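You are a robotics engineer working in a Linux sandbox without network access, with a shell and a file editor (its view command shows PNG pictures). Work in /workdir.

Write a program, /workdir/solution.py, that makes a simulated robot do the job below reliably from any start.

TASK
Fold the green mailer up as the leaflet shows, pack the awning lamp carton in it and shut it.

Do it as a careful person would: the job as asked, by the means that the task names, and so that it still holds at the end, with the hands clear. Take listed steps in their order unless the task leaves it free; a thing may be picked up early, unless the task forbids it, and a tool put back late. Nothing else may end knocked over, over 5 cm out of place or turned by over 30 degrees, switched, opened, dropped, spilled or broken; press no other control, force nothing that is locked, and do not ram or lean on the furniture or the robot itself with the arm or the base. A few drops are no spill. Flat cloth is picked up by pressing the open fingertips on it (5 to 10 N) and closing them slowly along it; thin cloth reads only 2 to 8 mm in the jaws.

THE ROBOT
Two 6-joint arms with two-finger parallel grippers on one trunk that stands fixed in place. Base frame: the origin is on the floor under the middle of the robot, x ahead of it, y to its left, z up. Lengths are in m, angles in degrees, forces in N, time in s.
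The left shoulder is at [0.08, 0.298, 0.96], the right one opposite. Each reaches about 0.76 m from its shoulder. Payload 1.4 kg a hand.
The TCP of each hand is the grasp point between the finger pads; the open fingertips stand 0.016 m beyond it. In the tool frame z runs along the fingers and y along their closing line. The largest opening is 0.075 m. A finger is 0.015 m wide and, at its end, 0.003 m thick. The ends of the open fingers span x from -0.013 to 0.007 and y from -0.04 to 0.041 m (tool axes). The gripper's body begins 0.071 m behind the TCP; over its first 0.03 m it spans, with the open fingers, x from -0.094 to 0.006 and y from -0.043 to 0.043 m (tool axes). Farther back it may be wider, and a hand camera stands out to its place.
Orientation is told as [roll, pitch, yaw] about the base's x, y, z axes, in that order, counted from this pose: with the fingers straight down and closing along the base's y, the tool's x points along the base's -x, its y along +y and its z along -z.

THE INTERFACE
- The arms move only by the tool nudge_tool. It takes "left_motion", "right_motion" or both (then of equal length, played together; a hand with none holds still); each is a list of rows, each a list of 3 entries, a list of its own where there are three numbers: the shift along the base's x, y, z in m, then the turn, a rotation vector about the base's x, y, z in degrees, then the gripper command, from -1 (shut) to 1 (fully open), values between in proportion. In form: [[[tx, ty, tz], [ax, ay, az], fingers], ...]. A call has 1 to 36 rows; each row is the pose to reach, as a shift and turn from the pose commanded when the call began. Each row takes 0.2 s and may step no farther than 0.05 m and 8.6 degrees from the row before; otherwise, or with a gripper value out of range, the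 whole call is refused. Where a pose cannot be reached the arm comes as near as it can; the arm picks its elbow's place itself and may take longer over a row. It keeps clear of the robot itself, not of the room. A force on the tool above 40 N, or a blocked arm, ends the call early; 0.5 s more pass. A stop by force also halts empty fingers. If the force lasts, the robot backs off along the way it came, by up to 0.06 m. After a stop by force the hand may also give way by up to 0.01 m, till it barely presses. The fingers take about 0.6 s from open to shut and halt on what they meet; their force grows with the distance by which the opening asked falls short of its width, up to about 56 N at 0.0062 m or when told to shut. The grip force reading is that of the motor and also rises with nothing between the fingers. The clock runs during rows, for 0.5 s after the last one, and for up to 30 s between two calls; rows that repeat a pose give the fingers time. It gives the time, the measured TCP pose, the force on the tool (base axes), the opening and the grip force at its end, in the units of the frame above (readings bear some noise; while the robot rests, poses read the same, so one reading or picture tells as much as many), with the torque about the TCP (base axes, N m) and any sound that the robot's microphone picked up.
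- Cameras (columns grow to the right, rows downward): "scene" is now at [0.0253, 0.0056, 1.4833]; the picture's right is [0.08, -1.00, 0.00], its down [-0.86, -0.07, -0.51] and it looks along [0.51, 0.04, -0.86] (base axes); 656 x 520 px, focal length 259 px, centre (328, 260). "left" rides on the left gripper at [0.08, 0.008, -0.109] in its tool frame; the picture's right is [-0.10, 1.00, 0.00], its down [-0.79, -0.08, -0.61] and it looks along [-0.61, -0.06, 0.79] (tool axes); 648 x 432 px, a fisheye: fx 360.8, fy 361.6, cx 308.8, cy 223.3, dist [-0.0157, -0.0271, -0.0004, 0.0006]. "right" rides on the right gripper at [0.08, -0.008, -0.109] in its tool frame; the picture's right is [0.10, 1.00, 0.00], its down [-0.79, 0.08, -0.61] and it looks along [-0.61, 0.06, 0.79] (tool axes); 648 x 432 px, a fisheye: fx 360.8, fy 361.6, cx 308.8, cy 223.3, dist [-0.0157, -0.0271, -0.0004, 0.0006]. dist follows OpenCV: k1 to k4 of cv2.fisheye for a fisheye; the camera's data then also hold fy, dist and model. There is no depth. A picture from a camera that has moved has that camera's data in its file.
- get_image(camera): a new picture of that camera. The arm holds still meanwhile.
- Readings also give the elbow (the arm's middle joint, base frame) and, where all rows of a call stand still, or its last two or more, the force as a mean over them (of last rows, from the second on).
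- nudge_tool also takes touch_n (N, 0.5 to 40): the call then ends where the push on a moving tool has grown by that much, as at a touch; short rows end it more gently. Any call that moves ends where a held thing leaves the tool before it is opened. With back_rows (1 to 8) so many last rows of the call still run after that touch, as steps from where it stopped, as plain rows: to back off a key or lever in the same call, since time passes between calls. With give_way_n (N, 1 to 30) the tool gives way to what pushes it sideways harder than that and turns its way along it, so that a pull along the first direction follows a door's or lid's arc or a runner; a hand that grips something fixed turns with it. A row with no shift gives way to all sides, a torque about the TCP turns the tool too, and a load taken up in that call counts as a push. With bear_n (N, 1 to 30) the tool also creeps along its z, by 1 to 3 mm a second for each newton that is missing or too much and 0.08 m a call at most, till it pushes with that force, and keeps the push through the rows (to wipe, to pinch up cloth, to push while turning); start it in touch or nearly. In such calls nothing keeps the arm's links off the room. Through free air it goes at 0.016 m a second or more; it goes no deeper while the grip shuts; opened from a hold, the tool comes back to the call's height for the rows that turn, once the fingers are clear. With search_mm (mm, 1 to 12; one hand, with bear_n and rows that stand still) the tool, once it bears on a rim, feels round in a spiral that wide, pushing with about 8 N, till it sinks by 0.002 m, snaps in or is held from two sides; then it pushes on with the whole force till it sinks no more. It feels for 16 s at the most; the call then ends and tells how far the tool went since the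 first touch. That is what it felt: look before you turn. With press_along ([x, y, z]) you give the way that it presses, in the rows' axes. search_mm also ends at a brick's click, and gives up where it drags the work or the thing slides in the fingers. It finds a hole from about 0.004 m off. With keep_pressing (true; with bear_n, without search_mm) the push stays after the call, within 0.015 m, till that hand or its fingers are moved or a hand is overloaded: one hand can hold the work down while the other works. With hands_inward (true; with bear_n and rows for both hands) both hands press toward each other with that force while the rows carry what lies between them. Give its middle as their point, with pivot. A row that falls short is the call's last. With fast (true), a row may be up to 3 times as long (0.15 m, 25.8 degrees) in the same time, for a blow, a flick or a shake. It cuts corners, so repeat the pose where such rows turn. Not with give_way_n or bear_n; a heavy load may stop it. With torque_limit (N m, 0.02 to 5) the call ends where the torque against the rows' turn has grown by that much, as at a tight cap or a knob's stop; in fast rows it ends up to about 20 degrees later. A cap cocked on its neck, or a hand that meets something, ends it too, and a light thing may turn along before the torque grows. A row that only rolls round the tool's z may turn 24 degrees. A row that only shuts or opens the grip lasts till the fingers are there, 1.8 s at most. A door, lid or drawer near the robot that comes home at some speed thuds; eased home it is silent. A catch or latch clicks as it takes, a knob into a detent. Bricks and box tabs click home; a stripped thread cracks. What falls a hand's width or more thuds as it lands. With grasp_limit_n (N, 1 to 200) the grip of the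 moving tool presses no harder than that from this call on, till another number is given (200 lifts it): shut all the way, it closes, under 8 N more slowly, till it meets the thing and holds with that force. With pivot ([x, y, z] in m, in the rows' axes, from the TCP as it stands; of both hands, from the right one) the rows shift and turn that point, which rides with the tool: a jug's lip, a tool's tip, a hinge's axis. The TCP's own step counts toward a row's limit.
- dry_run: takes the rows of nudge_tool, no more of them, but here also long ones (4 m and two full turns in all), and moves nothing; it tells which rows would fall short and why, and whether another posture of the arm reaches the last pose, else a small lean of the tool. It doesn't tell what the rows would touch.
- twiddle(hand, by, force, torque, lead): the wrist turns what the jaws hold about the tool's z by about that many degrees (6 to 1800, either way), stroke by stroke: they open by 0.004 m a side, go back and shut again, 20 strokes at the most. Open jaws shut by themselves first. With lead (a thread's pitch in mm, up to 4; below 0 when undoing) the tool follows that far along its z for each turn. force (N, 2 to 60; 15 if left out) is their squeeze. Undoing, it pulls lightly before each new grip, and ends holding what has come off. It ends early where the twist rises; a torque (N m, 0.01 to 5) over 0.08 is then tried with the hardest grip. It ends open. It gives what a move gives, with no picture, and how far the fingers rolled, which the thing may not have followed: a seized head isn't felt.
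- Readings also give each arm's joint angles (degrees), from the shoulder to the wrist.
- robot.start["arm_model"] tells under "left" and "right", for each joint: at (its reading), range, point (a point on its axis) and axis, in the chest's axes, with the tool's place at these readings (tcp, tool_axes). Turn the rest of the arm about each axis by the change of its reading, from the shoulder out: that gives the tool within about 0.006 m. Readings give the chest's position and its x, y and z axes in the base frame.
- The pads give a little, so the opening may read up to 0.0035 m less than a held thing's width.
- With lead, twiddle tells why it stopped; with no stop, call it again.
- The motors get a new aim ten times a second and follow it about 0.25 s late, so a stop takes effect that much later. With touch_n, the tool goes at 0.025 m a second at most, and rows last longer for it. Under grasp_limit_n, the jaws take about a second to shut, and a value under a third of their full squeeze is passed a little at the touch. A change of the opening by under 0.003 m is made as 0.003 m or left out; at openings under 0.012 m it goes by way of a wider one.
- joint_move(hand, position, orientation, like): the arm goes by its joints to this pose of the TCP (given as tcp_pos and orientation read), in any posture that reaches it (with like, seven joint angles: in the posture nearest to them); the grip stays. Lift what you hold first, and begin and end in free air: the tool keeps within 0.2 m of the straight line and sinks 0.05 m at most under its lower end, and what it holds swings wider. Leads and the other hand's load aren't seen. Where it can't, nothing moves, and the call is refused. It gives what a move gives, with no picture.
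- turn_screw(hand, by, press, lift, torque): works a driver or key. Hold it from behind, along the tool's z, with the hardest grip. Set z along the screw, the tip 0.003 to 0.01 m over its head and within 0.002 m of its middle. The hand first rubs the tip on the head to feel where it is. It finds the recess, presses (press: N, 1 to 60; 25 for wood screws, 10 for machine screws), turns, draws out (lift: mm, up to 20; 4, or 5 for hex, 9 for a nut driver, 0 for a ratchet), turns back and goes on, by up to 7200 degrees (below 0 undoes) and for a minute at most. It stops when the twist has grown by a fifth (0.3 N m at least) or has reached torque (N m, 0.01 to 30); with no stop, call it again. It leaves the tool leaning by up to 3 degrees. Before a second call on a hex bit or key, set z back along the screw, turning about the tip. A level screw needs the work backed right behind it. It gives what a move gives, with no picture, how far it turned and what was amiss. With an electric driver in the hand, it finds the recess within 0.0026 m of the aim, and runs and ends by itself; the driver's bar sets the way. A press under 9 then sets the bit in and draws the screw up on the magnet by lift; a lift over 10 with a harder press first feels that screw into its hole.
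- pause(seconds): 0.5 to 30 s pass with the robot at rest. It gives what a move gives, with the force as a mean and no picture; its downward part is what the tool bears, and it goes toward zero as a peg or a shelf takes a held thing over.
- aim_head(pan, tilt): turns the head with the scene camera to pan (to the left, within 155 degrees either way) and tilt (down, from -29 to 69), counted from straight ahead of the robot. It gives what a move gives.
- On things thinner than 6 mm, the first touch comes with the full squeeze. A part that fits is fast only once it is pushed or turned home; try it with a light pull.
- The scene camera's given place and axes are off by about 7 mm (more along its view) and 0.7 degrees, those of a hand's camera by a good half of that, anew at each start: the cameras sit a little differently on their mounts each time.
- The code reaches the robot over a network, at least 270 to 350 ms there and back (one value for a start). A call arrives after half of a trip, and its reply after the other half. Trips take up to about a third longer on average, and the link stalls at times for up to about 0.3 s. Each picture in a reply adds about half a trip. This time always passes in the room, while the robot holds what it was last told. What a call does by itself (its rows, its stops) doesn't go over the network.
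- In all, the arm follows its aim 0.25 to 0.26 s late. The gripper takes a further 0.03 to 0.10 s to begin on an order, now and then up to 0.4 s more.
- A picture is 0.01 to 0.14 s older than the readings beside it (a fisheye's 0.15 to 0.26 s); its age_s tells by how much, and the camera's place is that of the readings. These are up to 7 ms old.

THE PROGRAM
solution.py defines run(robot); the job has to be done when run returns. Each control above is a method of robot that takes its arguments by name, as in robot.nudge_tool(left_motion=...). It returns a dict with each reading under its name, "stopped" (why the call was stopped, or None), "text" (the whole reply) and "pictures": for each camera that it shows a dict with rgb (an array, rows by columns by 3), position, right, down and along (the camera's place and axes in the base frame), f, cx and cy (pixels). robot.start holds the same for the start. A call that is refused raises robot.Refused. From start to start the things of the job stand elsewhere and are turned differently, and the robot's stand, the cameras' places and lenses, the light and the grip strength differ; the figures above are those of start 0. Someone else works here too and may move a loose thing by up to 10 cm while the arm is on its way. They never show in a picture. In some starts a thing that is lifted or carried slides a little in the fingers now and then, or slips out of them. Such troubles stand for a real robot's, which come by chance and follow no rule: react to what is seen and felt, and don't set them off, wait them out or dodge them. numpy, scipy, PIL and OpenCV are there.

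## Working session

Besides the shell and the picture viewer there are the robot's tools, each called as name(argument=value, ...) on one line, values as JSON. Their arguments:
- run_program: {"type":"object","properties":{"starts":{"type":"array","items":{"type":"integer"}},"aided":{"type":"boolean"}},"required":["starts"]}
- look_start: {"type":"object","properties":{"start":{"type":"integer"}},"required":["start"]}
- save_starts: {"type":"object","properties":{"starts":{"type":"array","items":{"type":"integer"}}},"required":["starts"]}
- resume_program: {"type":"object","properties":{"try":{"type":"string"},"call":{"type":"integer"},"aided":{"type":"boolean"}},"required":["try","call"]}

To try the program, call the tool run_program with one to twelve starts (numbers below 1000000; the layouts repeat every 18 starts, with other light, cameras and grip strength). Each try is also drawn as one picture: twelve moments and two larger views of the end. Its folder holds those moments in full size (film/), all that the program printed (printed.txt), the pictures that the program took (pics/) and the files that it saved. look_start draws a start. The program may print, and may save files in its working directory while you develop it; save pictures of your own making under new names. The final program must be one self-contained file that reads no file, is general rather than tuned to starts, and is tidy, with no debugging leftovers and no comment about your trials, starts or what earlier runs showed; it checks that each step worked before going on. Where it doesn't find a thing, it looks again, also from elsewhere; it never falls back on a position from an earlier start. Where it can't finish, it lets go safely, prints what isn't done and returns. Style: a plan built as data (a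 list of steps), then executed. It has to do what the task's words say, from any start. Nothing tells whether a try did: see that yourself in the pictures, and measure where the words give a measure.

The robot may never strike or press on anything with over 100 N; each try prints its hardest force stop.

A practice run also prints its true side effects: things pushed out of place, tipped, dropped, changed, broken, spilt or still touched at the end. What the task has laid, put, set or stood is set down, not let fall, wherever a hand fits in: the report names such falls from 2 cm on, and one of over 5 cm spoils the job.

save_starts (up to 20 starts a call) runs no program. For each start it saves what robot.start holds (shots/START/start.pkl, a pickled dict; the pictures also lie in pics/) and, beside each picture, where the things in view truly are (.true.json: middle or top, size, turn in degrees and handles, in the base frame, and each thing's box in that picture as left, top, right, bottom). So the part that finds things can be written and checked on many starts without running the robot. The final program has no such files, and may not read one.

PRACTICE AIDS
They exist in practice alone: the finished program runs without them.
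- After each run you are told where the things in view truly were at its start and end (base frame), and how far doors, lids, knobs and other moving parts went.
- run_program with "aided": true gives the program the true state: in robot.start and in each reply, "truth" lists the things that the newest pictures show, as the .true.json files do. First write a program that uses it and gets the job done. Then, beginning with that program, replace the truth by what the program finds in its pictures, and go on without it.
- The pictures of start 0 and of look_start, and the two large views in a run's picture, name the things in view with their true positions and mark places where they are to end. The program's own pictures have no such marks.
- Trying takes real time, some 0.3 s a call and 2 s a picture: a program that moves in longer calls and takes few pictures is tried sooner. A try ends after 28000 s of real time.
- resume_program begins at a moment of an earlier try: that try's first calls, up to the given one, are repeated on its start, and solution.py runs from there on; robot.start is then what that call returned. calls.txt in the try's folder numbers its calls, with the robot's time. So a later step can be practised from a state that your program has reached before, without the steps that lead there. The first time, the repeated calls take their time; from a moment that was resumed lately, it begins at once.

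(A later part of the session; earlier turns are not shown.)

```bash
cd /workdir; sed -n 1,330p exp/steps.py
```

```text
def crease(name, angles={}):
    """A panel's crease in the mailer's frame: a point on it, and its direction."""
    parent, point, axis, _ = PANELS[name]
    M = fold(angles)[parent]
    return apply(M, vec(*point, CARD / 2)), M[:3, :3] @ vec(*axis, 0)


def steps(a, b, size):
    return np.linspace(a, b, int(np.ceil(abs(b - a) / size)) + 1)[1:]


def along(w, distance):
    return w.but(shift=distance * w.T[:3, 2])


def slack(w):
    return w.but(push=(0, 0, 0), twist=(0, 0, 0))


def place_at(x, y, yaw):
    return pose(rz(np.radians(yaw)), (x, y, 0.74))


def rim_planes(outline):
    corners = cv2.convexHull(np.float32(outline))[:, 0].astype(float)
    edges = np.roll(corners, -1, 0) - corners
    normals = edges[:, ::-1] * (1, -1) / np.linalg.norm(edges, axis=1, keepdims=True)
    return normals, np.sum(normals * corners, 1)


RIMS = {name: rim_planes(panel[3]) for name, panel in PANELS.items()}


def beside(name, points):
    """How far outside a panel's rim points of the flat blank lie; below 0 on the panel."""
    return (points[:, :2] @ RIMS[name][0].T - RIMS[name][1]).max(1)


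def card_clearance(placed, points):
    """How far points lie from the nearest panel."""
    local = {name: apply(inverse(M), points) for name, M in placed.items()}
    return np.min([np.hypot(np.maximum(beside(name, p), 0), p[:, 2] - CARD / 2) for name, p in local.items()], 0) - CARD / 2


def postures_of(job, arm, w):
    """The joint angles that an arm truly has at a way, and those that it is told."""
    q = solve(arm.side, job.box @ w.T)[0]
    return q, q - arm.offset + arm.strain(q, w.carried(job.box))


def room(job, arm, w, placed=None, whole=False, partner=None):
    """How much room an arm has at a way: to its joints' limits, the robot's body, the table, the other arm and the card."""
    other, turning = job.other(arm), solve(arm.side, job.box @ w.T)[1]
    q, told = postures_of(job, arm, w)
    centres, as_told = balls(arm.side, q, w.opening), balls(arm.side, told, w.opening)
    theirs = postures_of(job, other, partner) if partner else (other.joints + other.offset, other.aim)
    radius = BALL_RADIUS - (0 if whole else WORKING)
    found = [0.15 * min(turning, (told - JOINT_LOW).min(), (JOINT_HIGH - told).min(), 1.35 - abs(q[4])), body_clearance(arm.side, as_told),
             0.05 * (min(q[2], told[2]) + np.pi / 2 - FOREARM_BEND - 0.25),
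             (centres[:, 2] - radius - job.box[2, 3]).min(),
             *[arm_clearance(a, balls(other.side, b, (partner or other).opening)) for a, b in zip((centres, as_told), theirs)]]
    if placed:
        found.append((card_clearance(placed, apply(inverse(job.box), centres)) - radius).min())
    if placed and arm.load is not None:
        found.append(min(card_clearance(placed, apply(w.T, arm.load)).min() + 0.005, apply(w.T, arm.load)[:, 2].min()))
    return min(found)


def best_of(options, rooms_of, need=0.012):
    """The first option that leaves room enough everywhere, else the one that leaves most."""
    best, most = None, -np.inf
    for k, option in enumerate(options):
        least = np.inf
        for free in rooms_of(option):
            least = min(least, free)
            if least <= most:
                break
        if least > most:
            best, most, index = option, least, k
        if most >= need:
            break
    if (index or most < need) and len(options) > 14: print('   option', index, 'of', len(options), round(most, 3))
    return best


def first_with_room(job, arm, options, make, need=0.012):
    """`make` gives an option's ways, each with the crease angles that have changed by then."""
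    return best_of(options, lambda o: (room(job, arm, w, fold({**job.angle, **angles})) for w, angles in make(o)), need)


def by_joints(job, arm, a, b):
    """Ways from one way to another with the tool's place going straight and the wrist's joints turning evenly."""
    qa, qb = (solve(arm.side, job.box @ w.T)[0] for w in (a, b))
    count = int(max(gap(a.T, b.T)[0] / 0.045, np.abs(qb - qa).max() / 0.135)) + 1
    return [Way(pose(job.box[:3, :3].T @ forward(arm.side, qa + t * (qb - qa))[:3, :3], a.toward(b, t).T[:3, 3]),
                a.toward(b, t).opening) for t in np.arange(1, count + 1) / count]


def travel(job, arm, goal):
    """Takes the hand through free air, by the shortest of some detours that keeps it clear of everything."""
    if goal.opening < arm.opening - 0.01 and arm.load is None:
        job.go(arm, slack(job.now(arm)).but(opening=goal.opening), grip=200)
    here, placed = slack(job.now(arm)), fold(job.angle)

    def lifted(w, height, shift):
        return w.but(shift=UP * max(0, height - w.T[2, 3]) + shift)

    shifts = [vec(0, 0, 0), -0.05 * AWAY, 0.07 * arm.out - 0.03 * AWAY, 0.04 * AWAY]
    routes = [[here, lifted(here, h, a), lifted(goal, h, b), goal] for h in (0.08, 0.12, 0.16, 0.2, 0.25) for a in shifts for b in shifts]
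    routes.sort(key=lambda r: sum(gap(a.T, b.T)[0] for a, b in zip(r, r[1:])))
    ends = [(w.T[:3, 3], room(job, arm, w, placed, True)) for w in (here, goal)]
    best, most = None, -np.inf
    for route in routes:
        path, spare = [w for a, b in zip(route, route[1:]) for w in by_joints(job, arm, a, b)], 0.0
        for w in path:
            need = min([0.025] + [free - 0.002 + 0.15 * np.linalg.norm(w.T[:3, 3] - p) for p, free in ends])
            spare = min(spare, room(job, arm, w, placed, True) - need)
            if spare <= most:
                break
        if spare > most:
            best, most = path, spare
        if most == 0:
            break
    if most < 0 or min(f for _, f in ends) < 0.005: print('   travel spare', round(most, 3), [round(f, 3) for _, f in ends])
    job.go(arm, *best, step=0.047, degrees=8.2)


def park(job, arm):
    job.refresh()
    travel(job, arm, way(vec(0.3, -0.46 * MIRROR[arm.side], 0.95), leaning(vec(-1, 0, 0), 0, vec(-1, 0, 0)), OPEN).carried(inverse(job.box)))


def pry_way(name, option, z, lean, push=(0, 0, 0), opening=OPEN, inward=0.0):
    """The open hand over a flat panel, one fingertip just short of its crease and the other just beyond its end."""
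    root, out, length, camera = STARTS[name]
    a = np.radians(option[1])
    return way(root + (length + 0.006 - OPEN + inward) * out + (z + 0.006 * abs(np.sin(a))) * UP, leaning(out, lean, camera) @ ry(-a), opening, -out, push=push)


def pry_option(job, arm, name):
    return first_with_room(job, arm, [(tilt, slant) for tilt in (38, 33) for slant in range(0, 41, 4)], lambda o: [
        (pry_way(name, o, z, lean, -f * UP), {}) for z, lean, f in ((0.06, 3, 0), (0, 3, 0), (0, 3, 11), (0, -o[0], 11), (0.04, -o[0], 0))])


def pry(job, arm, name, again=3):
    """Starts a flat panel: one finger holds its root down, the other lifts its end by friction."""
    job.refresh()
    _, out, length, _ = STARTS[name]
    stiff = name == "front"
    option, variant = pry_option(job, arm, name), 1 if stiff else job.memo.get('variant', 0)

    def at(*args, **more):
        return pry_way(name, option, *args, **more)

    def tilted(leans, push, inward):
        return [at(CARD + 0.0025 * np.sin(np.radians(max(0, -a))), a, push, length, inward).but(opening=0) for a in leans]

    level = 3.0
    travel(job, arm, at(0.05, level))
    job.look(arm)
    job.go(arm, at(0.022, level), step=0.02)
    job.look(arm)
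    force = min(PP['press'] if stiff else 11, *(0.054 / give(job, arm, at(0, a), UP) for a in (level, -option[0])))
    press = -force * UP
    for _ in range(2):
        if job.go(arm, at(0.009, level), *[at(CARD, level, t * press) for t in (0, 0.2, 0.45, 0.7, 1, 1)], step=0.0035, must=False):
            break
    job.show('landed')
    if variant == 0:
        job.go(arm, *[at(CARD, a, press, length - 0.003, 0.003) for a in (1.2, 1.2, 0.6, 0.6)], grip=200)
        caught = job.go(arm, *tilted([0, -1.5, -4], press, 0.005), grip=round(0.42 * force, 1), must=False)
    else:
        caught = job.go(arm, *tilted([*np.arange(level, -2, -0.4), -2.8, -4], press, 0.003), grip=round(0.42 * force, 1), must=False)
    job.show('caught')
    if caught and arm.opening > 0.6 * length:
        job.go(arm, *tilted(np.linspace(-4, -option[0], 11), press - stiff * PP['push'] * out, 0.004), grip=round(0.42 * force + stiff * PP['more'], 1), must=False)
    print('   press', round(force, 1), option, variant)
    job.show('tilted')
    here = job.now(arm).but(opening=OPEN)
    here = here.but(shift=(OPEN - arm.opening + 0.004) / 2 * np.sign(here.T[:3, 1] @ out) * here.T[:3, 1])
    job.go(arm, here.but(push=0.5 * here.push * UP), slack(here).but(shift=0.005 * UP), slack(here).but(shift=0.04 * UP), at(0.07, -10), grip=200)
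    job.show('pried')
    job.refresh()
    if job.angle[name] < 8 and again:
        job.memo['variant'] = 1 - variant
        return pry(job, arm, name, again - 1)
    job.expect(job.angle[name] > 8, 'pry')


# Where a flat panel is started: a point on its crease, the way to its end, its length, and the camera's side.
STARTS = {"front": (vec(-0.035, -HALF_V, 0), -AWAY, 0.0629, -RIGHT),
          **{f"{side} inner": (s * INNER_U * RIGHT, s * RIGHT, 0.061, -AWAY) for side, s in MIRROR.items()},
          **{f"{side} back ear": (vec(s * EAR_U, 0.093, 0), s * RIGHT, 0.0624, -AWAY) for side, s in MIRROR.items()},
          **{f"{side} wing": (vec(s * WING_U, 0.208, 0), s * RIGHT, 0.0542, -AWAY) for side, s in MIRROR.items()}}


def holding(job, arm, spot, posture, force, against=(0, 0, 0)):
    """Shut fingers that press on the floor, no harder than the joints bear.
    A posture is the wrist's bearing (from the robot's side outward), its lean, and the camera's bearing."""
    toward, camera = (np.sin(a) * arm.out - np.cos(a) * AWAY for a in np.radians((posture[0], posture[2])))
    w = way(spot + 0.004 * UP, leaning(toward, posture[1], camera), 0, push=vec(*against) - UP)
    return w.but(push=w.push * min(force, 0.15 / np.abs(arm.strain(solve(arm.side, job.box @ w.T)[0], w.carried(job.box))).max()))


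def bear_down(job, arm, w, pace=0.025):
    """Lands and presses; the height at which the hand has come to rest tells how far to command it."""
    job.go(arm, slack(w).but(shift=0.016 * UP, pace=pace), slack(w).but(pace=GENTLE), *[w.but(push=f * w.push * UP) for f in (0.05, 0.15, 0.3, 0.45, 0.6)])
    for shares in ((0.7, 0.8, 0.9), (1,)):
        w = w.but(shift=(inverse(job.box) @ arm.measured() - w.T)[:3, 3] * UP)
        job.go(arm, *[w.but(push=f * w.push) for f in shares])
    arm.holding = arm.wanted()
    job.show('holds')


def hold(job, arm, spot, postures, force=10):
    """Presses the floor down with the fingertips."""
    job.refresh()
    w = first_with_room(job, arm, [holding(job, arm, spot, p, force) for p in postures], lambda w: [(w, {}), (slack(w).but(shift=0.08 * UP), {})])
    travel(job, arm, slack(w).but(shift=0.07 * UP))
    job.look(arm)
    bear_down(job, arm, w)


def let_go(job, arm):
    arm.holding = None
    here = job.now(arm)
    free = slack(here)
    top = first_with_room(job, arm, [free.but(shift=h * UP + d * (arm.out - AWAY)) for h in (0.12, 0.09, 0.06) for d in (0, 0.02)], lambda w: [(w, {})])
    job.go(arm, here.but(push=0.5 * here.push), free, free.but(shift=0.03 * UP), top)


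def spring(name, angle, start=0.0):
    """The moment with which a crease resists when it is folded on from where it rested."""
    length = {"front": 0.3, "back": 0.34, "lid": 0.28, "flap": 0.26, "ear": 0.058, "outer": 0.133, "top": 0.127, "wing": 0.12, "inner": 0.127}
    sense = np.sign(angle - start)
    bent = sense * angle - max(sense * start, 0.59 * (sense * angle - 15))
    return sense * STIFFNESS * length[name.split()[-1]] * np.radians(bent + min(5, bent))


STIFFNESS = 1.0
FINGER_PROFILE = np.array([(-0.07, -0.094, 0.027), (-0.055, -0.075, 0.025), (-0.033, -0.045, 0.016), (-0.0111, -0.026, 0.0073), (0.016, -0.0076, 0.0025)])
SHUT_FINGERS = np.array([(x, side * np.interp(z, *FINGER_PROFILE[:, [0, 2]].T), z - TIP) for z in np.linspace(-0.07, 0.016, 44)
                         for x in np.linspace(np.interp(z, *FINGER_PROFILE[:, :2].T), 0.006, 9) for side in (-1, 1)]
                        + [(x, y, z - TIP) for x in np.linspace(-0.094, 0.006, 6) for y in (-0.043, 0.043) for z in (-0.071, -0.08, -0.09)])


def behind(names, angles, point, R, sense=1):
    """Where the tip of shut fingers is when they touch panels from outside, as near to a point of the first as can be."""
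    placed = fold(angles)
    tip, normal = apply(placed[names[0]], point), sense * placed[names[0]][:3, 2]
    sunk = 0.0
    for name in names:
        points = apply(inverse(placed[name]), tip + SHUT_FINGERS @ R.T)
        sunk = max([sunk, *CARD / 2 + sense * (points[beside(name, points) < 0, 2] - CARD / 2)])
    return tip - sunk * normal, normal


def fold_along(job, arm, at, stages, fine, most=2.8, gain=1.0):
    """Follows a course in stages; `at` gives a loaded way and the direction in which it advances.
    Where the hand trails, the card is stiffer than thought, and it pushes harder."""

    def scaled(x):
        w, onward = at(x)
        return w.but(push=w.push + (gain - 1) * (w.push @ onward) * onward)

    for a, b in zip(stages, stages[1:]):
        ways = list(map(scaled, steps(a, b, fine)))
        for _ in range(3):
            if not job.go(arm, *ways, step=0.015, must=False):
                job.show('cut short')
                return
            goal, onward = at(b)
            short, force = (goal.T - inverse(job.box) @ arm.measured())[:3, 3] @ onward, goal.push @ onward
            J = onward @ job.box[:3, :3].T @ jacobian(arm.side, arm.joints + arm.offset)[:3]
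            missing = short / (J / JOINT_STIFFNESS @ J)
            job.show('stage'); print('      to', round(b), 'short', round(short * 1e3, 1), 'model', round(force, 1), 'gain', round(gain, 2), 'missing', round(missing, 1), 'dq', np.degrees(arm.aim - arm.joints).round(), job.reply[arm.side + '_wrist_force'])
            gain = np.clip(gain + np.clip(missing, -2, 2) * force / (force ** 2 + 6), 0.8, most)
            if short < 0.008 or gain >= most:
                break
            ways = [job.now(arm).toward(scaled(b), 0.5), scaled(b)]


def rock(job, arm, degrees=14):
    """Presses the raised lid down a little, so that the blank rocks on its back crease and the front comes off the table."""

    def at(spot, R, sunk):
        angles = {**job.angle, "back": job.angle["back"] - sunk}
        return way(behind(["lid"], angles, vec(*spot, CARD), R, -1)[0], R, 0)

    options = [((u * MIRROR[arm.side], v), leaning(toward, lean, toward)) for v in (0.17, 0.15) for u in (0.05, 0.03) for lean in (25, 35, 45)
               for toward in (unit(arm.out - AWAY), unit(0.5 * arm.out - AWAY))]
    option = options[first_with_room(job, arm, range(len(options)), lambda k: [
        (at(*options[k], sunk), {"back": job.angle["back"] - max(0, sunk)}) for sunk in (-25, 0, degrees)])]
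    travel(job, arm, at(*option, -25))
    job.look(arm)
    job.go(arm, *[at(*option, sunk) for sunk in steps(-25, degrees, 4)], step=0.008)
    job.show('rocked')
    return [at(*option, sunk) for sunk in steps(degrees, -20, 4)]


class Sweep:
    """The course of shut fingers that fold a panel from behind. They touch at `near`, or toward `far` while the table
    is in the way, and turn from the first of two postures to the last."""

    def __init__(self, job, names, near, far, start, to, postures):
        self.angle, self.names, self.near, self.far = dict(job.angle), names, vec(*near, 0), vec(*far, 0)
        self.start, self.to, self.postures = start, to, [pose(R) for R in postures]
        M = self.placed(start)[names[0]]
        outward = M[:3, :3] @ unit(self.far - self.near)
        self.flat = M[2, 2] > 0.8
        self.aside = unit(outward * (1, 1, 0)) if self.flat else unit(0.6 * outward - M[:3, 2] * (1, 1, 0))

    def angles(self, angle):
        return {**self.angle, self.names[0]: angle}

    def placed(self, angle):
        return fold(self.angles(angle))

    def end(self, angle):
        return apply(self.placed(angle)[self.names[-1]], self.far)

    def at(self, angle, loaded=True):
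        R = blend(self.postures[0], self.postures[-1], max(0, angle - self.start) / (self.to - self.start))[:3, :3]
        lowest = 0.005 + self.flat * (angle < 90) * 0.85 * (self.end(min(angle, 60)) - self.end(self.start))[2]
        for t in np.linspace(0, 1, 25):
            tip, normal = behind(self.names, self.angles(angle), self.near + t * (self.far - self.near), R)
            if tip[2] >= lowest:
                break
```

```bash
cd /workdir; sed -n 330,621p exp/steps.py
```

```text
                break
        on_edge = np.clip(normal @ R[:, 2] / -0.3, 0, 1)
        toward = unit(normal - 0.65 * on_edge * (normal @ R[:, 2]) * R[:, 2])
        pivot, axis = crease(self.names[0], self.angle)
        lever = max(np.cross(tip + on_edge * (self.end(angle) - tip) - pivot, toward) @ axis, 0.03)
        moment = spring(self.names[0], angle, self.angle[self.names[0]])
        return way(np.maximum(tip, (-1, -1, 0.004)), R, 0, push=loaded * toward * moment / lever)

    def samples(self):
        return [(self.at(a), self.angles(a)) for a in np.linspace(self.to, self.start, 5)]

    def follow(self, job, arm, approach, wait=0):
        job.go(arm, *approach, *map(self.at, steps(self.start, self.start + 20, 7)), step=0.015)
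        job.show('started')
        fold_along(job, arm, lambda a: (self.at(a), unit(self.at(a).push)), [self.start + 20, *np.arange(self.to, self.start + 40, -35)[::-1]], 7)
        job.show('swept')
        if wait:
            job.note(job.robot.pause(seconds=wait))
        rest = rest_after(self.to) - 10
        free = self.at(rest, False)
        job.go(arm, *[self.at(a, False) for a in steps(self.to, rest, 25)], along(free, -0.03).but(shift=0.01 * UP), along(free, -0.04).but(shift=0.06 * UP), step=0.02)
        job.show('left')


def sweep(job, arm, name, near, far, postures, to, also=(), wait=0):
    """Shut fingers get behind a panel and fold it."""
    job.refresh()
    course = first_with_room(job, arm, [Sweep(job, (name, *also), near, far, job.angle[name], to, np.reshape(R, (-1, 3, 3))) for R in postures], lambda c: [
        *c.samples(), *[(c.at(c.start).but(shift=0.018 * c.aside + h * UP), {}) for h in (0, 0.05)]])
    under, aside = course.at(course.start, False), course.aside
    travel(job, arm, under.but(shift=0.018 * aside + 0.05 * UP))
    job.look(arm)
    approach = [under.but(shift=a * aside + b * UP, pace=c) for a, b, c in ((0.018, 0.015, STEADY), (0.013, 0.003, GENTLE), (0, 0, 0.006))]
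    course.follow(job, arm, slip_under(under, aside) if course.flat else approach, wait)


def raise_front(job, arm, to=148, start=33):
    """While the other hand rocks the blank backward, the fingers get under the front wall; then the other hand
    presses the floor down, and they fold the wall over."""
    job.refresh()
    helper, s = job.other(arm), MIRROR[arm.side]

    def course_of(u, lean, first, last):
        return Sweep(job, ["front"], (s * u, -0.119), (s * u, -0.1285), start, to,
                     [leaning(-AWAY, a, arm.out) @ ry(-np.radians(g)) for a, g in ((lean, first), (30, last))])

    def entry(c):
        R = c.postures[0][:3, :3]
        tips = [behind(c.names, c.angles(20), c.far + d * AWAY, R)[0] for d in np.arange(0, 0.06, 0.001)]
        return way(min(tips, key=lambda tip: abs((tip + SHUT_FINGERS @ R.T)[:, 2].min() - 0.001)) + 0.009 * AWAY, R, 0)

    def rooms_of(option):
        c, press = option
        yield from (room(job, helper, press, c.placed(a), partner=c.at(to)) for a in (to, 110, 90, 75, 60))
        yield from (room(job, arm, w, fold(angles), partner=press) for w, angles in c.samples())
        yield from (room(job, arm, entry(c).but(shift=-0.024 * AWAY + h * UP), partner=press) for h in (0.01, 0.05))

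    course, press = best_of([(course_of(u, lean, *slants), holding(job, helper, vec(s * (u - 0.008), PP['hv'], 0), posture, 21, -0.15 * AWAY))
                             for lean in (29, 22, 15) for u in (0.03, 0.0) for slants in ((20, 42), (28, 50), (15, 35))
                             for posture in ((80, 30, 60), (90, 35, 90), (70, 35, 70), (90, 44, 90), (80, 25, 40))], rooms_of, 0.015)
    under = entry(course)
    travel(job, arm, under.but(shift=-0.02 * AWAY + 0.07 * UP))
    job.look(arm)
    job.go(arm, under.but(shift=-0.027 * AWAY + 0.045 * UP))
    back_up = rock(job, helper)
    job.go(arm, under.but(shift=-0.024 * AWAY + 0.012 * UP), under.but(shift=0.006 * UP, pace=0.008), under.but(shift=-0.001 * UP, pace=GENTLE),
           *[under.but(shift=-0.001 * UP, push=t * (2.5 * AWAY - 4 * UP)) for t in (0.3, 0.7, 1)], step=0.015)
    job.show('under')
    job.go(helper, *back_up, step=0.008)
    job.box = job.box @ pose(p=((inverse(job.box) @ arm.measured() - under.T)[1, 3] + 0.009) * AWAY)
    travel(job, helper, slack(press).but(shift=0.07 * UP))
    bear_down(job, helper, press, 0.008)
    print('   box error', ((inverse(job.box) @ job.true_box)[:2, 3] * 1e3).round(1))
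    course.follow(job, arm, [job.now(arm).toward(course.at(start), t) for t in (0.3, 0.6, 1)], 30)
    job.go(helper, helper.holding.carried(inverse(job.box)).but(push=-14 * UP))
    helper.holding = helper.wanted()


def slanted(R, slants):
    return [R @ ry(-np.radians(a)) for a in slants]


# The course of a roll: all three creases together, the outer wall, the hand's lean, its push inward and down.
ROLL = np.array([(100, 30, 55, 0.3, 0), (140, 55, 55, 0.5, 0), (158, 72, 48, 1.2, 0.3), (178, 91, 30, 2.2, 0.8),
                 (205, 91, 18, 1, 1.8), (235, 91, 0, 0, 2), (270, 91, 0, 0, 2)])


def roll(job, arm, stay, v=-0.012):
    """One finger rolls the inner wall over the ears and down while the other raises the outer wall; then they squeeze it home."""
    job.refresh()
    names = outer, top, inner = [f"{arm.side} {n}" for n in ("outer", "top", "inner")]
    s, first = MIRROR[arm.side], vec(*(job.angle[n] for n in names))
    start = first.sum()

    def course(turned):
        return [np.interp(turned, ROLL[:, 0], column) for column in ROLL.T[1:]]

    def angles(turned):
        rise, done = course(turned)[0], min(1, (turned - start) / max(20, 150 - start))
        return dict(zip(names, (1 - done) * first * turned / start + done * vec(rise, (turned - rise) / 2, (turned - rise) / 2)))

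    def at(turned, slant, loaded=True):
        _, lean, inward, down = course(turned)
        R, placed = leaning(arm.out, lean, -AWAY) @ ry(-np.radians(slant)), fold(angles(turned))
        tip = behind([inner], angles(turned), vec(s * (INNER_U + 0.044), v, 0), R)[0]
        across = R[:, 1] * np.sign(R[:, 1] @ arm.out)
        to_wall = -apply(inverse(placed[outer]), tip)[2] / min(-1e-3, placed[outer][:3, 2] @ across)
        opening = np.interp(turned, (145, 165), (OPEN, min(OPEN, to_wall)))
        return way(tip, R, opening, -arm.out, push=-loaded * (inward * arm.out + down * UP))

    slant = first_with_room(job, arm, range(6, 35, 4), lambda g: [(at(start, g).but(shift=0.02 * arm.out), {})] + [
        (at(a, g), angles(a)) for a in (140, 160, 200, 235, 270)])
    beside_it = at(start, slant, False).but(shift=0.02 * arm.out)
    travel(job, arm, beside_it.but(shift=0.02 * arm.out + 0.03 * UP))
    job.look(arm)
    job.go(arm, beside_it, *[at(a, slant) for a in steps(start, 180, 7)], step=0.015, grip=20)
    job.show('over')
    job.go(arm, *[at(a, slant) for a in steps(180, 225, 6)], step=0.015)
    job.show('half')
    job.go(arm, *[at(a, slant) for a in steps(225, 270, 6)], *[at(270, slant).but(opening=0)] * 3, step=0.015)
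    job.show('squeezed')
    if arm.opening < 0.035:
        job.go(arm, *[at(270, slant, False).but(opening=0)] * 3, grip=200)
        job.show('hard')
    job.expect(0.004 < arm.opening < 0.015, 'roll')
    if not stay:
        unpinch(job, arm)


def slip_under(under, aside):
    """Ways by which shut fingers come down beside a raised edge and slide under it along the table."""
    low = under.but(shift=-0.002 * UP)
    return [under.but(shift=0.018 * aside + 0.015 * UP, pace=STEADY), low.but(shift=0.015 * aside, pace=GENTLE),
            low.but(shift=0.015 * aside, push=-1.5 * UP), low.but(push=-UP - aside, pace=0.005)]


def unpinch(job, arm):
    arm.holding = None
    held = job.now(arm)
    here = slack(held).but(T=inverse(job.box) @ arm.measured())
    job.go(arm, held.toward(here, 0.5), here.but(push=-UP), here.but(opening=0.03), here.but(opening=0.03), along(here, -0.06).but(opening=0.03, shift=0.02 * UP), grip=200)
    job.show('let go')


def give(job, arm, w, direction):
    """How far the soft joints let the tool yield for each newton from a direction."""
    J = jacobian(arm.side, solve(arm.side, job.box @ w.T)[0])[:3]
    return np.linalg.norm((J / JOINT_STIFFNESS) @ J.T @ job.box[:3, :3] @ direction)


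def relax(job, arm):
    """Takes the sideways strain out of an arm."""
    here = job.now(arm)
    job.go(arm, here.but(shift=(inverse(job.box) @ arm.measured() - here.T)[:3, 3] * (0.8, 0.8, 0)), step=0.01)


def rest_after(angle):
    return 0.59 * max(0, angle - 15)


def stand_by(job, arm):
    """Lifts a hand and takes it aside, out of the other's way."""
    job.refresh()
    if arm.holding:
        let_go(job, arm)
    travel(job, arm, first_with_room(job, arm, [way(0.24 * arm.out + v * AWAY + 0.15 * UP, leaning(arm.out - AWAY, 25, 0.3 * arm.out - AWAY), OPEN)
                                                for v in (-0.04, 0, 0.04, 0.08)], lambda w: [(w, {})], 0.025))


def pinching(name, angles, slant, opening=0.0, deep=0.024, aside=0.0):
    """A hand whose jaws have a side panel's end between them; with slant the wrist lies toward the robot."""
    root, out, length, camera = STARTS[name]
    M = fold(angles)[name]
    return way(apply(M, root + (length - deep) * out + aside * AWAY + CARD / 2 * UP), M[:3, :3] @ aim(-out, camera) @ ry(-np.radians(slant)), opening)


def pinch(job, arm, around, low=False):
    """Takes a panel between the jaws; one that lies low is scooped up."""
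    around = around.but(opening=0.056 if low else 0.036)
    aside = unit(-around.T[:3, 2] * (1, 1, 0)) if low else -around.T[:3, 2]
    travel(job, arm, around.but(shift=0.03 * aside + 0.04 * UP if low else 0.07 * aside))
    job.look(arm)
    if low:
        lowest = around.T[2, 3] + TIP * around.T[2, 2] - 0.03 * abs(around.T[2, 1]) - 0.007 * abs(around.T[2, 0])
        around = around.but(shift=(0.002 - lowest) * UP)
        job.go(arm, *slip_under(around, aside))
    else:
        job.go(arm, along(around, -0.04), around, step=0.02)
    job.go(arm, *[around.but(opening=0)] * 3, grip=200)
    job.show('pinched')
    job.expect(-0.0005 < arm.opening < 0.006, 'pinch')
    job.refresh()


def drag(job, arm, name, goal):
    """Takes a started panel and draws the flat blank to a place by it."""
    job.refresh()
    moved = inverse(job.box) @ goal
    angle, slant = first_with_room(job, arm, [(a, g) for g in range(0, 41, 5) for a in (45, 52, 60)], lambda o: [
        (pinching(name, {**job.angle, name: o[0]}, o[1], 0.056).but(shift=h * UP).carried(M), {}) for h in (0, 0.04) for M in (np.eye(4), moved)])
    pinch(job, arm, pinching(name, {**job.angle, name: angle}, slant), True)
    shift_to(job, arm, goal)
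    here, out = slack(job.now(arm)).but(opening=0.05), STARTS[name][1]
    job.go(arm, here, here.but(shift=0.025 * out + 0.015 * UP), here.but(shift=0.03 * out + 0.04 * UP))
    job.show('let go')


def shift_to(job, arm, goal):
    for _ in range(3):
        job.refresh()
        if gap(job.box, goal)[0] < 0.008 and gap(job.box, goal)[1] < 0.035:
            break
        job.go(arm, job.now(arm).carried(inverse(job.box) @ goal), step=0.02)
        job.show('dragged')
    job.refresh()


def hold_front(job, arm, angle=80, force=5, goal=None):
    """Pinches the front wall, draws the mailer to a place by it, and presses it on the table."""
    job.refresh()
    moved = np.eye(4) if goal is None else inverse(job.box) @ goal

    def at(option, angle, opening=0):
        u, a, camera = option[0], np.radians(option[1]), option[2] * arm.out
        M = fold({"front": angle})["front"]
        return way(apply(M, u * arm.out + vec(0, 0.023 - LID_V, CARD / 2)), M[:3, :3] @ aim(np.cos(a) * AWAY - np.sin(a) * arm.out, camera), opening)

    def rooms_of(o):
        yield from (room(job, arm, along(at(o, job.angle["front"], 0.036), d), fold(job.angle)) for d in (0, -0.07))
        yield room(job, arm, at(o, angle).but(push=-force * UP).carried(moved))

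    option = best_of([(u, a, c) for a in (32, 24, 40, 16) for u in (0.05, 0.035) for c in (-1, 1)], rooms_of)
    print('   front hold', option)
    pinch(job, arm, at(option, job.angle["front"]))
    if goal is not None:
        shift_to(job, arm, goal)
    job.go(arm, *[at(option, angle).but(push=-f * force * UP) for f in (0, 0.4, 0.8, 1)])
    arm.holding = arm.wanted()
    job.show('holds')


def set_front(job, arm, angle=93):
    """Turns the pinched front wall upright, so that its ears lie on the floor, and lets it go."""
    job.refresh()
    held = job.now(arm)
    job.go(arm, *[held.carried(about(*crease("front"), a)) for a in steps(0, angle - job.angle["front"], 4)], step=0.01)
    job.show('upright')
    unpinch(job, arm)


def ear_hold(name, angles, slant, opening, deep=0.0):
    """A hand about a back ear, its fingers slanting from the ear's length toward the wall's top."""
    M, s = fold(angles)[name], MIRROR[name.split()[0]]
    a = np.radians(slant)
    R = M[:3, :3] @ aim(vec(-s * np.cos(a), -np.sin(a), 0), vec(s * np.sin(a), -np.cos(a), 0))
    return way(apply(M, vec(s * (EAR_U + 0.04), HALF_V + 0.03, CARD / 2)) + (0.008 + deep) * R[:, 2], R, opening)


def raise_back(job, arm, stay, wait=0, goal=None):
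    """Pinches a back ear and turns the back wall up by it; to stay, presses the ear down on the floor."""
    job.refresh()
    name, start = arm.side + " back ear", dict(job.angle)

    def angles(t, option):
        return {**start, "back": (1 - t) * start["back"] + t * option[0], name: start[name] + min(1, 2 * t) * (option[1] - start[name])}

    def at(t, option, loaded=True):
        moment = spring("back", angles(t, option)["back"], start["back"])
        w = ear_hold(name, angles(t, option), option[2], 0)
        press = -loaded * stay * min(1, 4 * t) * (0.25 + 0.75 * t ** 6) * min(STAND, 0.055 / give(job, arm, w, UP)) * UP
        return w.but(push=press, twist=loaded * RIGHT * moment * (1 - stay * t ** 6) + np.cross(-0.05 * arm.out, press))

    options = [(wall, ear, slant) for wall in ((90,) if stay else (91, 84, 77, 70, 60, 50)) for ear in ((min(start[name], 88), 80, 72) if stay else (90, 60, 35)) for slant in (range(48, 23, -4) if stay else range(56, -9, -8))]
    option = first_with_room(job, arm, options, lambda o: [
        (along(at(0, o), -0.06).but(opening=0.04), {}), (at(0, o).but(opening=0.04), {}), (at(1, o), angles(1, o))], need=0.008 if stay else 0.012)
    print('   stroke', option)
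    pinch(job, arm, at(0, option, False))
    path = [at(t, option) for t in steps(0, 1, 0.05)]
    job.go(arm, *path, path[-1], step=0.015)
    job.show('stands')
    arm.holding = arm.wanted() if stay else None
    if not stay:
        if wait:
            job.note(job.robot.pause(seconds=wait))
        rest = max(0, (rest_after(option[0]) * (1 + wait / 240) - start["back"]) / (option[0] - start["back"]))
        job.go(arm, *[at(t, option, False) for t in steps(1, rest, 0.15)], step=0.015)
        unpinch(job, arm)


STAND = 16
PP = dict(press=14, push=3.5, more=2.6, hv=0.026, tuck=116)
PP.update({k[1:]: v for k, v in SIM.P.items() if k[0] == '_'} if SIM else {})
```

```bash
cd /workdir; cat src/motion.py exp/job.py src/model.py src/body.py
```

```text
UP, RIGHT, AWAY = vec(0, 0, 1), vec(1, 0, 0), vec(0, 1, 0)
OPEN, TIP = 0.075, 0.0155
FAST, STEADY, GENTLE = 0.047, 0.015, 0.004
JOINT_FRICTION = np.radians([0.4, 0.88, 0.95, 1.05, 0.95, 1.0])
JOINT_STIFFNESS = vec(75, 75, 75, 13, 13, 10)


class Way:
    """A point on a hand's way: the tool's pose, the opening, the force and moment with which the fingertips push,
    and the longest row by which it is approached."""

    def __init__(self, T, opening, push=(0, 0, 0), twist=(0, 0, 0), pace=FAST):
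        self.T, self.opening, self.push, self.twist, self.pace = T, opening, vec(*push), vec(*twist), pace

    def carried(self, M):
        return self.but(T=M @ self.T, push=M[:3, :3] @ self.push, twist=M[:3, :3] @ self.twist)

    def but(self, shift=(0, 0, 0), **changes):
        return Way(**{**vars(self), "T": pose(p=shift) @ self.T, **changes})

    def toward(self, other, t):
        return Way(blend(self.T, other.T, t), other.opening if other.opening == 0 else
                   (1 - t) * self.opening + t * other.opening,
                   (1 - t) * self.push + t * other.push, (1 - t) * self.twist + t * other.twist)


def way(tip, R, opening, finger=None, **more):
    """The fingertips' middle at `tip`, or the inner edge of the end of the finger that lies toward `finger`."""
    across = 0 if finger is None else np.sign(R[:, 1] @ finger) * opening / 2
    return Way(pose(R, tip - R @ vec(0, across, TIP)), opening, **more)


def leaning(toward, degrees, camera):
    """Tool axes with the wrist leaning from the vertical toward a level direction."""
    a = np.radians(degrees)
    return aim(-np.sin(a) * unit(toward) - np.cos(a) * UP, camera)


def about(point, axis, degrees):
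    R = turn(unit(axis) * np.radians(degrees))
    return pose(R, point - R @ point)


class Arm:
    """One arm: what it was told, what it reads, and how its true joint angles differ from those."""

    def __init__(self, side, reply):
        self.side, self.out = side, MIRROR[side] * RIGHT
        self.offset, self.holding, self.load = np.zeros(6), None, None
        self.note(reply)
        self.asked = self.opening
        self.restart(reply)

    def note(self, reply):
        self.joints = solve(self.side, read_pose(reply, self.side))[0]
        self.opening, self.squeeze = reply[self.side + "_opening"], reply[self.side + "_gripper_force"]

    def restart(self, reply):
        self.command, self.want, self.aim = read_pose(reply, self.side), self.joints, self.joints
        self.lead, self.push, self.twist = np.zeros(6), np.zeros(3), np.zeros(3)

    def catch_up(self):
        """Infers what the arm is commanded to, after the robot has cut a motion short."""
        self.want, self.push, self.twist = self.joints, np.zeros(3), np.zeros(3)
        self.aim = self.joints + JOINT_FRICTION * self.lead
        self.command = forward(self.side, self.aim)

    def measured(self):
        return forward(self.side, self.joints + self.offset)

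    def wanted(self):
        return Way(forward(self.side, self.want + self.offset), self.asked, self.push, self.twist)

    def command_for(self, goal):
        """The pose to command so that the soft joints, against their friction, bring the tool to the goal."""
        q = np.clip(solve(self.side, goal.T)[0] - self.offset, JOINT_LOW, JOINT_HIGH)
        self.lead = np.clip(self.lead + (q - self.want) / np.radians(0.25), -1, 1)
        self.want, self.asked, self.push, self.twist = q, goal.opening, goal.push, goal.twist
        self.aim = np.clip(q + JOINT_FRICTION * self.lead + self.strain(q, goal), JOINT_LOW, JOINT_HIGH)
        return forward(self.side, self.aim)

    def strain(self, q, goal):
        """How far the joints yield under the push of a way."""
        wrench = np.r_[goal.push, goal.twist + np.cross(TIP * goal.T[:3, 2], goal.push)]
        return jacobian(self.side, q).T @ wrench / JOINT_STIFFNESS if wrench.any() else 0.0


class Rig:
    """The robot's two arms."""

    def __init__(self, robot):
        self.robot, self.reply = robot, robot.start
        self.arms = {side: Arm(side, robot.start) for side in SIDES}

    def note(self, reply):
        self.reply = reply
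        for arm in self.arms.values():
            arm.note(reply)
            if reply["stopped"]:
                arm.restart(reply)

    def other(self, arm):
        return self.arms["left" if arm.side == "right" else "right"]

    def move(self, ways, grip=None):
        """Takes each arm through its list of ways, given in the base frame; tells whether it got through unstopped."""
        count = max(map(len, ways.values()))
        ways = {arm: [arm.wanted()] + path + path[-1:] * (count - len(path)) for arm, path in ways.items()}
        rows = {arm: [] for arm in ways}
        last = {arm: arm.command for arm in ways}

        def parts(pairs, length, angle):
            return max(int(max(d / length, np.degrees(a) / angle)) + 1 for d, a in (gap(A, B) for A, B in pairs))

        for k in range(count):
            n = parts([(path[k].T, path[k + 1].T) for path in ways.values()], min(p[k + 1].pace for p in ways.values()), 8)
            for i in range(n):
                goals = {arm: arm.command_for(path[k].toward(path[k + 1], (i + 1) / n)) for arm, path in ways.items()}
                m = parts([(last[arm], goals[arm]) for arm in ways], 0.049, 8.4)
                for arm in ways:
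                    rows[arm] += [(blend(last[arm], goals[arm], (j + 1) / m), arm.asked) for j in range(m)]
                last = goals
        for k in range(0, max(map(len, rows.values())), 36):
            motions = {"grasp_limit_n": grip} if grip else {}
            for arm in ways:
                C, arm.command = arm.command, rows[arm][k:k + 36][-1][0]
                motions[arm.side + "_motion"] = [
                    [(T[:3, 3] - C[:3, 3]).tolist(), np.degrees(rotvec(T[:3, :3] @ C[:3, :3].T)).tolist(),
                     float(np.clip(2 * opening / OPEN - 1, -1, 1))] for T, opening in rows[arm][k:k + 36]]
            self.note(self.robot.nudge_tool(**motions))
            if self.reply["stopped"]:
                return False
            if "out of reach" in self.reply["text"]:
                for arm in ways:
                    arm.catch_up()
                return False
        return True
import pickle
np.set_printoptions(precision=4, suppress=True, linewidth=170)
_out=open('log.txt','w')
def print(*a): _out.write(' '.join(map(str,a))+'\n'); _out.flush()
SIM=globals().get('SIM')
GRID=[vec(0,0,0,a,b,c)*np.pi/180 for a in sorted(np.arange(-7.5,7.6,1.5),key=abs) for b in sorted(np.arange(-7.5,7.6,1.5),key=abs) for c in (0,-4,4)]
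SHORT={'front wall':'front','back wall':'back','lid':'lid','tuck flap':'flap'}
for _s in SIDES:
    SHORT.update({_s+' front ear':_s+' front ear',_s+' back ear':_s+' back ear',_s+' outer wall':_s+' outer',_s+' wall top':_s+' top',_s+' inner wall':_s+' inner',_s+' lid wing':_s+' wing'})
ABBR={n:''.join(w[0] for w in n.split()).upper() if ' ' in n else n for n in PANELS}
class Failed(Exception): pass
class Job(Rig):
    def __init__(self,robot):
        super().__init__(robot); self.angles={n:0.0 for n in PANELS if n!='floor'}; self.when={}; self.calls=0; self.log=[]; self.states={}; self.seen=set(); self.t0=time.time(); self.memo={}; self.shown={}
        self.truth(robot.start); self.box=self.true_box; self.angle=dict(self.angles)
        if not (SIM and SIM.P.get('blind')) and 'STATE' not in globals():
            for s,a in self.arms.items(): a.mount=fit_mount(View(robot.start['pictures'][s]),s,0.075)[0]
        if 'STATE' in globals():
            st=pickle.loads(STATE)
            for s,a in self.arms.items(): a.__dict__.update(st.pop(s)); a.holding=a.holding and Way(**a.holding)
            self.__dict__.update(st)
    def truth(self,r):
        for t in r.get('truth') or []:
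            n=t['name'][13:]
            if t['name']=='green mailer': self.true_box=pose(rz(np.radians(t['yaw'])),[t['centre'][0],t['centre'][1],0.74]); self.tilt=(t['tilt'],round(t['centre'][2]*1e3-741.5))
            elif n in SHORT: self.angles[SHORT[n]]=t['now']; self.when[SHORT[n]]=self.calls
            elif 'carton' in t['name']: self.carton=pose(rz(np.radians(t['yaw'])),t['centre'])
    def state(self): return pickle.dumps({**{s:{**vars(a),'holding':a.holding and vars(a.holding)} for s,a in self.arms.items()},**{k:getattr(self,k) for k in ('calls','seen','box','angle','angles','true_box','memo','carton')}})
    def note(self,r):
        (super().note(r) if 'left_opening' in r else None); self.truth(r); self.calls+=1; self.states[self.calls]=self.state()
        extra=[l for l in r['text'].split('\n') if l.strip() and not l.startswith(('left_','right_','chest','head','time_s','stops so far','left joints','right joints'))]
        if extra and not r.get('pictures'): print('   TEXT',self.calls,' '.join(extra)[:230])
        self.log.append(dict(call=self.calls,want={s:a.want for s,a in self.arms.items()},offset={s:a.offset for s,a in self.arms.items()},r=r,box=self.true_box,angles=dict(self.angles)))
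    def go(self,arm,*ways,step=FAST,degrees=0,must=True,**kw):
        ways=[w.but(pace=min(w.pace,step)) for w in ways]
        for w in ways:
            q,room=solve(arm.side,self.box@w.T)
            if room<0 and not SIM: print('   NO ROOM',arm.side,np.degrees(q).round()); break
        o=self.other(arm)
        if o.holding and not o.push.any(): h=o.holding; self.move({o:[h.but(push=t*h.push,twist=t*h.twist) for t in (0.3,0.6,0.85,1)]})
        ok=self.move({arm:[w.carried(self.box) for w in ways]},**kw); self.expect(ok or not must,'stopped'); return ok
    def expect(self,ok,what):
        if not ok: raise Failed(what)
    def now(self,arm): return arm.wanted().carried(inverse(self.box))
    def tips(self,arm):
        T=inverse(self.true_box)@(SIM.body(arm.side+'T') if SIM else arm.measured())
        return apply(T,vec(0,0,TIP))
    def show(self,tag,**kw):
        if not SIM and globals().get('PICS') and tag not in ('tilted','pinched','caught','landed','narrowed','stage'):
            for c in PICS: self.note(self.robot.get_image(camera=c))
        B=self.true_box
        print(f"[{self.calls}] {tag} {self.reply['time_s']:.0f}s @{B[0,3]*1e3:.0f},{B[1,3]*1e3:.0f},{np.degrees(np.arctan2(B[1,0],B[0,0])):.0f}"+(f' tilt{self.tilt}' if self.tilt[0] or abs(self.tilt[1])>1 else ''),
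              ' '.join(f"{s[0]}{(self.tips(a)*1e3).round().astype(int).tolist()}w{a.opening*1e3:.0f}".replace(' ','') for s,a in self.arms.items() if self.tips(a)[2]<0.2 or a.opening<0.07),
              ' '.join(f'{ABBR[k]}={v:.0f}' for k,v in self.angles.items() if abs(v-self.shown.get(k,0))>2.5))
        if SIM and SIM.P.get('contacts'): print('      ',' '.join(f'{a}|{b}:{f:.1f}' for (a,b),f in sorted(SIM.contacts().items(),key=lambda x:-x[1])[:12] if f>0.4 and 'carton' not in a).replace('left','L').replace('right','R'))
        self.shown={k:v if abs(v-self.shown.get(k,0))>2.5 else self.shown.get(k,0) for k,v in self.angles.items()}
        if SIM and SIM.P.get('film'): SIM.film.append((tag,SIM.shot(**{**SIM.P.get('view',{}),**kw})))
    def look(self,arm):
        s=arm.side
        if SIM and SIM.P.get('blind'):
            self.note(self.robot.pause(seconds=0.2)); self.box=self.true_box; self.angle=dict(self.angles); e=SIM.P.get('err',0)
            arm.offset=solve(s,pose(p=SIM.rng.normal(0,e,3))@SIM.body(s+'T'))[0]-arm.joints; return
        r=self.robot.get_image(camera=s); self.note(r); V=View(r['pictures'][s]); self.box=self.true_box; self.angle=dict(self.angles)
        first=s not in self.seen; self.seen.add(s); q=arm.joints; M=arm.mount; dq0=arm.offset; C0=inverse(arm.measured()@M)@self.box; x0=np.zeros(6)
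        if first:
            k=best_overlap(V,[nudged(x)@C0 for x in GRID],fold(self.angle))
            F=Fit([(V,lambda x:nudged(x)@C0)],lambda x:self.angle,[0.015]*3+[0.07]*3,GRID[k],reaches=(24,16,10,6))
            x0=solve(s,self.box@inverse(nudged(F.x)@C0)@inverse(M))[0]-q-dq0
        F=Fit([(V,lambda x:inverse(forward(s,q+dq0+x)@M)@self.box)],lambda x:self.angle,np.radians([1,1,1,2,2,2])*(3 if first else 0.6),x0,reaches=(20,12,6,3))
        before=arm.measured()
        if F.count>30: arm.offset=dq0+F.x
        print('   look',s,F.count,round(F.rms,2),np.degrees(arm.offset).round(1),'moved',(self.box[:3,:3].T@(arm.measured()-before)[:3,3]*1000).round(1))
        self.states[self.calls]=self.state()
    def refresh(self): self.box=self.true_box; self.angle=dict(self.angles)
def run(robot):
    job=Job(robot)
    try: main(job)
    except Failed as e: job.show('FAILED '+str(e))
    except Exception:
        import traceback; print(traceback.format_exc())
    if not SIM: pickle.dump(dict(log=job.log,states=job.states),open('log.pkl','wb')); print('real',round(time.time()-job.t0))
    return job


# The mailer's frame: origin on the table under the middle of its floor, u to the right, v toward the lid, z up.
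CARD = 0.003
HALF_U, HALF_V, WALL = 0.1083, 0.0665, 0.063
EAR_U, WING_U, TOP_U, INNER_U, END_U = 0.105, 0.0965, 0.1713, 0.1782, 0.2392
LID_V, FLAP_V, END_V = 0.1294, 0.2591, 0.3153


def both_halves(points):
    return points + [(-u, v) for u, v in points[::-1]]


def make_panels():
    """name: (parent, point on the crease, direction of the crease, outline in the flat blank)"""
    panels = {
        "floor": (None, (0, 0), (1, 0), both_halves([(HALF_U, -HALF_V), (HALF_U, HALF_V)])),
        "front": ("floor", (0, -HALF_V), (-1, 0), both_halves(
            [(0.003, -0.119), (0.008, -0.1225), (0.0108, -LID_V), (EAR_U, -LID_V), (EAR_U, -HALF_V)])),
        "back": ("floor", (0, HALF_V), (1, 0), both_halves([(EAR_U, HALF_V), (EAR_U, LID_V)])),
        "lid": ("back", (0, LID_V), (1, 0), both_halves([(WING_U, LID_V), (WING_U, FLAP_V)])),
        "flap": ("lid", (0, FLAP_V), (1, 0), both_halves(
            [(0.0925, FLAP_V), (0.0918, 0.299), (0.0888, 0.3065), (0.083, 0.3122), (0.075, END_V)])),
    }
    ear = [(EAR_U, 0.0695), (0.162, 0.0695), (0.1674, 0.0745), (0.1674, 0.1118), (0.145, 0.1243), (EAR_U, 0.1272)]
    wing = [(WING_U, 0.133), (0.106, 0.1343), (0.1175, 0.1408), (0.131, 0.155), (0.141, 0.170), (0.1507, 0.188),
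            (0.1507, 0.233), (WING_U, 0.2527)]
    for side, s in MIRROR.items():
        def add(name, parent, crease, outline):
            panels[f"{side} {name}"] = (parent, (s * crease, 0), (0, -s), [(s * u, v) for u, v in outline])
        add("front ear", "front", EAR_U, [(u, -v) for u, v in ear])
        add("back ear", "back", EAR_U, ear)
        add("outer", "floor", HALF_U, [(HALF_U, -HALF_V), (TOP_U, -HALF_V), (TOP_U, HALF_V), (HALF_U, HALF_V)])
        add("top", f"{side} outer", TOP_U, [(TOP_U, -0.0635), (INNER_U, -0.0635), (INNER_U, 0.0635), (TOP_U, 0.0635)])
        add("inner", f"{side} top", INNER_U, [(INNER_U, -0.0632), (END_U, -0.0602), (END_U, 0.0602), (INNER_U, 0.0632)])
        add("wing", "lid", WING_U, wing)
    return panels


PANELS = make_panels()


def fold(angles):
    """Where each panel of the flat blank gets to, for crease angles in degrees."""
    placed = {"floor": np.eye(4)}
    for name, (parent, point, axis, _) in PANELS.items():
        if parent:
            R, pivot = turn(vec(*axis, 0) * np.radians(angles.get(name, 0.0))), vec(*point, CARD / 2)
            placed[name] = placed[parent] @ pose(R, pivot - R @ pivot)
    return placed


def trace_outline(outline, step=0.005):
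    """Points along an outline with the outward direction at each, and the closed outline in short pieces."""
    corners = np.array(outline, float)
    following = np.roll(corners, -1, 0)
    sense = np.sign(np.sum(corners[:, 0] * following[:, 1] - corners[:, 1] * following[:, 0]))
    points, outward, ring = [], [], []
    for a, b in zip(corners, following):
        n, d = max(1, round(np.linalg.norm(b - a) / step)), unit(b - a)
        points += [a + (b - a) * (i + 0.5) / n for i in range(n)]
        outward += [sense * vec(d[1], -d[0])] * n
        ring += [a + (b - a) * i / n for i in range(0, n, 3)]
    return [np.column_stack([x, np.full(len(x), z)]) for x, z in ((points, CARD / 2), (outward, 0), (ring, CARD / 2))]


OUTLINES = {name: trace_outline(panel[3]) for name, panel in PANELS.items()}


# An arm as balls: (frame, centre, radius). Frames: finger (y from the pad's face), tool, wrist link, forearm.
BALLS = [("finger", (0, 0.001, 0.012), 0.007), ("finger", (-0.002, 0.003, -0.009), 0.011),
         ("finger", (-0.034, 0.012, -0.036), 0.012), ("finger", (-0.087, 0.017, -0.062), 0.012),
         ("finger", (0, 0.016, -0.053), 0.012), ("finger", (-0.06, 0.014, -0.05), 0.012),
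         ("finger", (-0.016, 0.007, -0.02), 0.01), ("tool", (-0.003, 0.036, -0.075), 0.012),
         ("tool", (-0.003, -0.036, -0.075), 0.012), ("tool", (-0.085, 0.036, -0.08), 0.012),
         ("tool", (-0.085, -0.036, -0.08), 0.012), ("tool", (-0.044, 0, -0.112), 0.033),
         ("tool", (-0.044, 0, -0.168), 0.036), ("tool", (-0.09, 0, -0.102), 0.016), ("tool", (0.012, 0, -0.116), 0.013),
         ("tool", (0.05, 0, -0.116), 0.013), ("tool", (0.089, 0, -0.12), 0.021), ("wrist", (0.074, 0, 0), 0.036),
         ("wrist", (0.071, 0, 0.025), 0.034), ("wrist", (0.005, 0, 0.072), 0.053), ("forearm", (-0.06, 0, -0.023), 0.035),
         ("forearm", (-0.13, 0, -0.035), 0.038), ("forearm", (-0.2, 0, -0.05), 0.04)]
PLATFORM = vec(-0.3, -0.436, 0.784), vec(0.158, 0.436, 0.865)
BALL_FRAME = np.array([{"wrist": 1, "forearm": 2}.get(f, 0) for f, _, _ in BALLS] + [0] * 7)
BALL_CENTRE = np.array([c for _, c, _ in BALLS] + [vec(*c) * (1, -1, 1) for _, c, _ in BALLS[:7]])
BALL_RADIUS = np.array([r for _, _, r in BALLS + BALLS[:7]])
BALL_SPREAD = np.outer([0.5] * 7 + [0] * (len(BALLS) - 7) + [-0.5] * 7, vec(0, 1, 0))
WORKING = np.where(BALL_SPREAD[:, 1] == 0, 0, np.where(BALL_CENTRE[:, 2] < -0.03, 0.006, 1))


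def balls(side, q, opening):
    T, points, _ = chain(side, q)
    frames = np.array([T, pose(rz(q[0]) @ ry(q[1:4].sum()), points[4]), pose(rz(q[0]) @ ry(q[1:3].sum()), points[3])])
    F = frames[BALL_FRAME]
    return np.einsum("nij,nj->ni", F[:, :3, :3], BALL_CENTRE + opening * BALL_SPREAD) + F[:, :3, 3]


def body_clearance(side, centres):
    """Room between an arm's balls and the robot's platform and that arm's own foot."""
    outside = np.maximum(PLATFORM[0] - centres, centres - PLATFORM[1])
    platform = np.linalg.norm(np.maximum(outside, 0), axis=1) + np.minimum(outside.max(1), 0)
    foot = np.linalg.norm(centres[:, :2] - arm_base(side)[:2], axis=1) - 0.08 + 9 * (centres[:, 2] > 1.03)
    return (np.minimum(platform, foot) - BALL_RADIUS).min()


def arm_clearance(a, b):
    return (np.linalg.norm(a[:, None] - b, axis=2) - BALL_RADIUS[:, None] - BALL_RADIUS).min()
```

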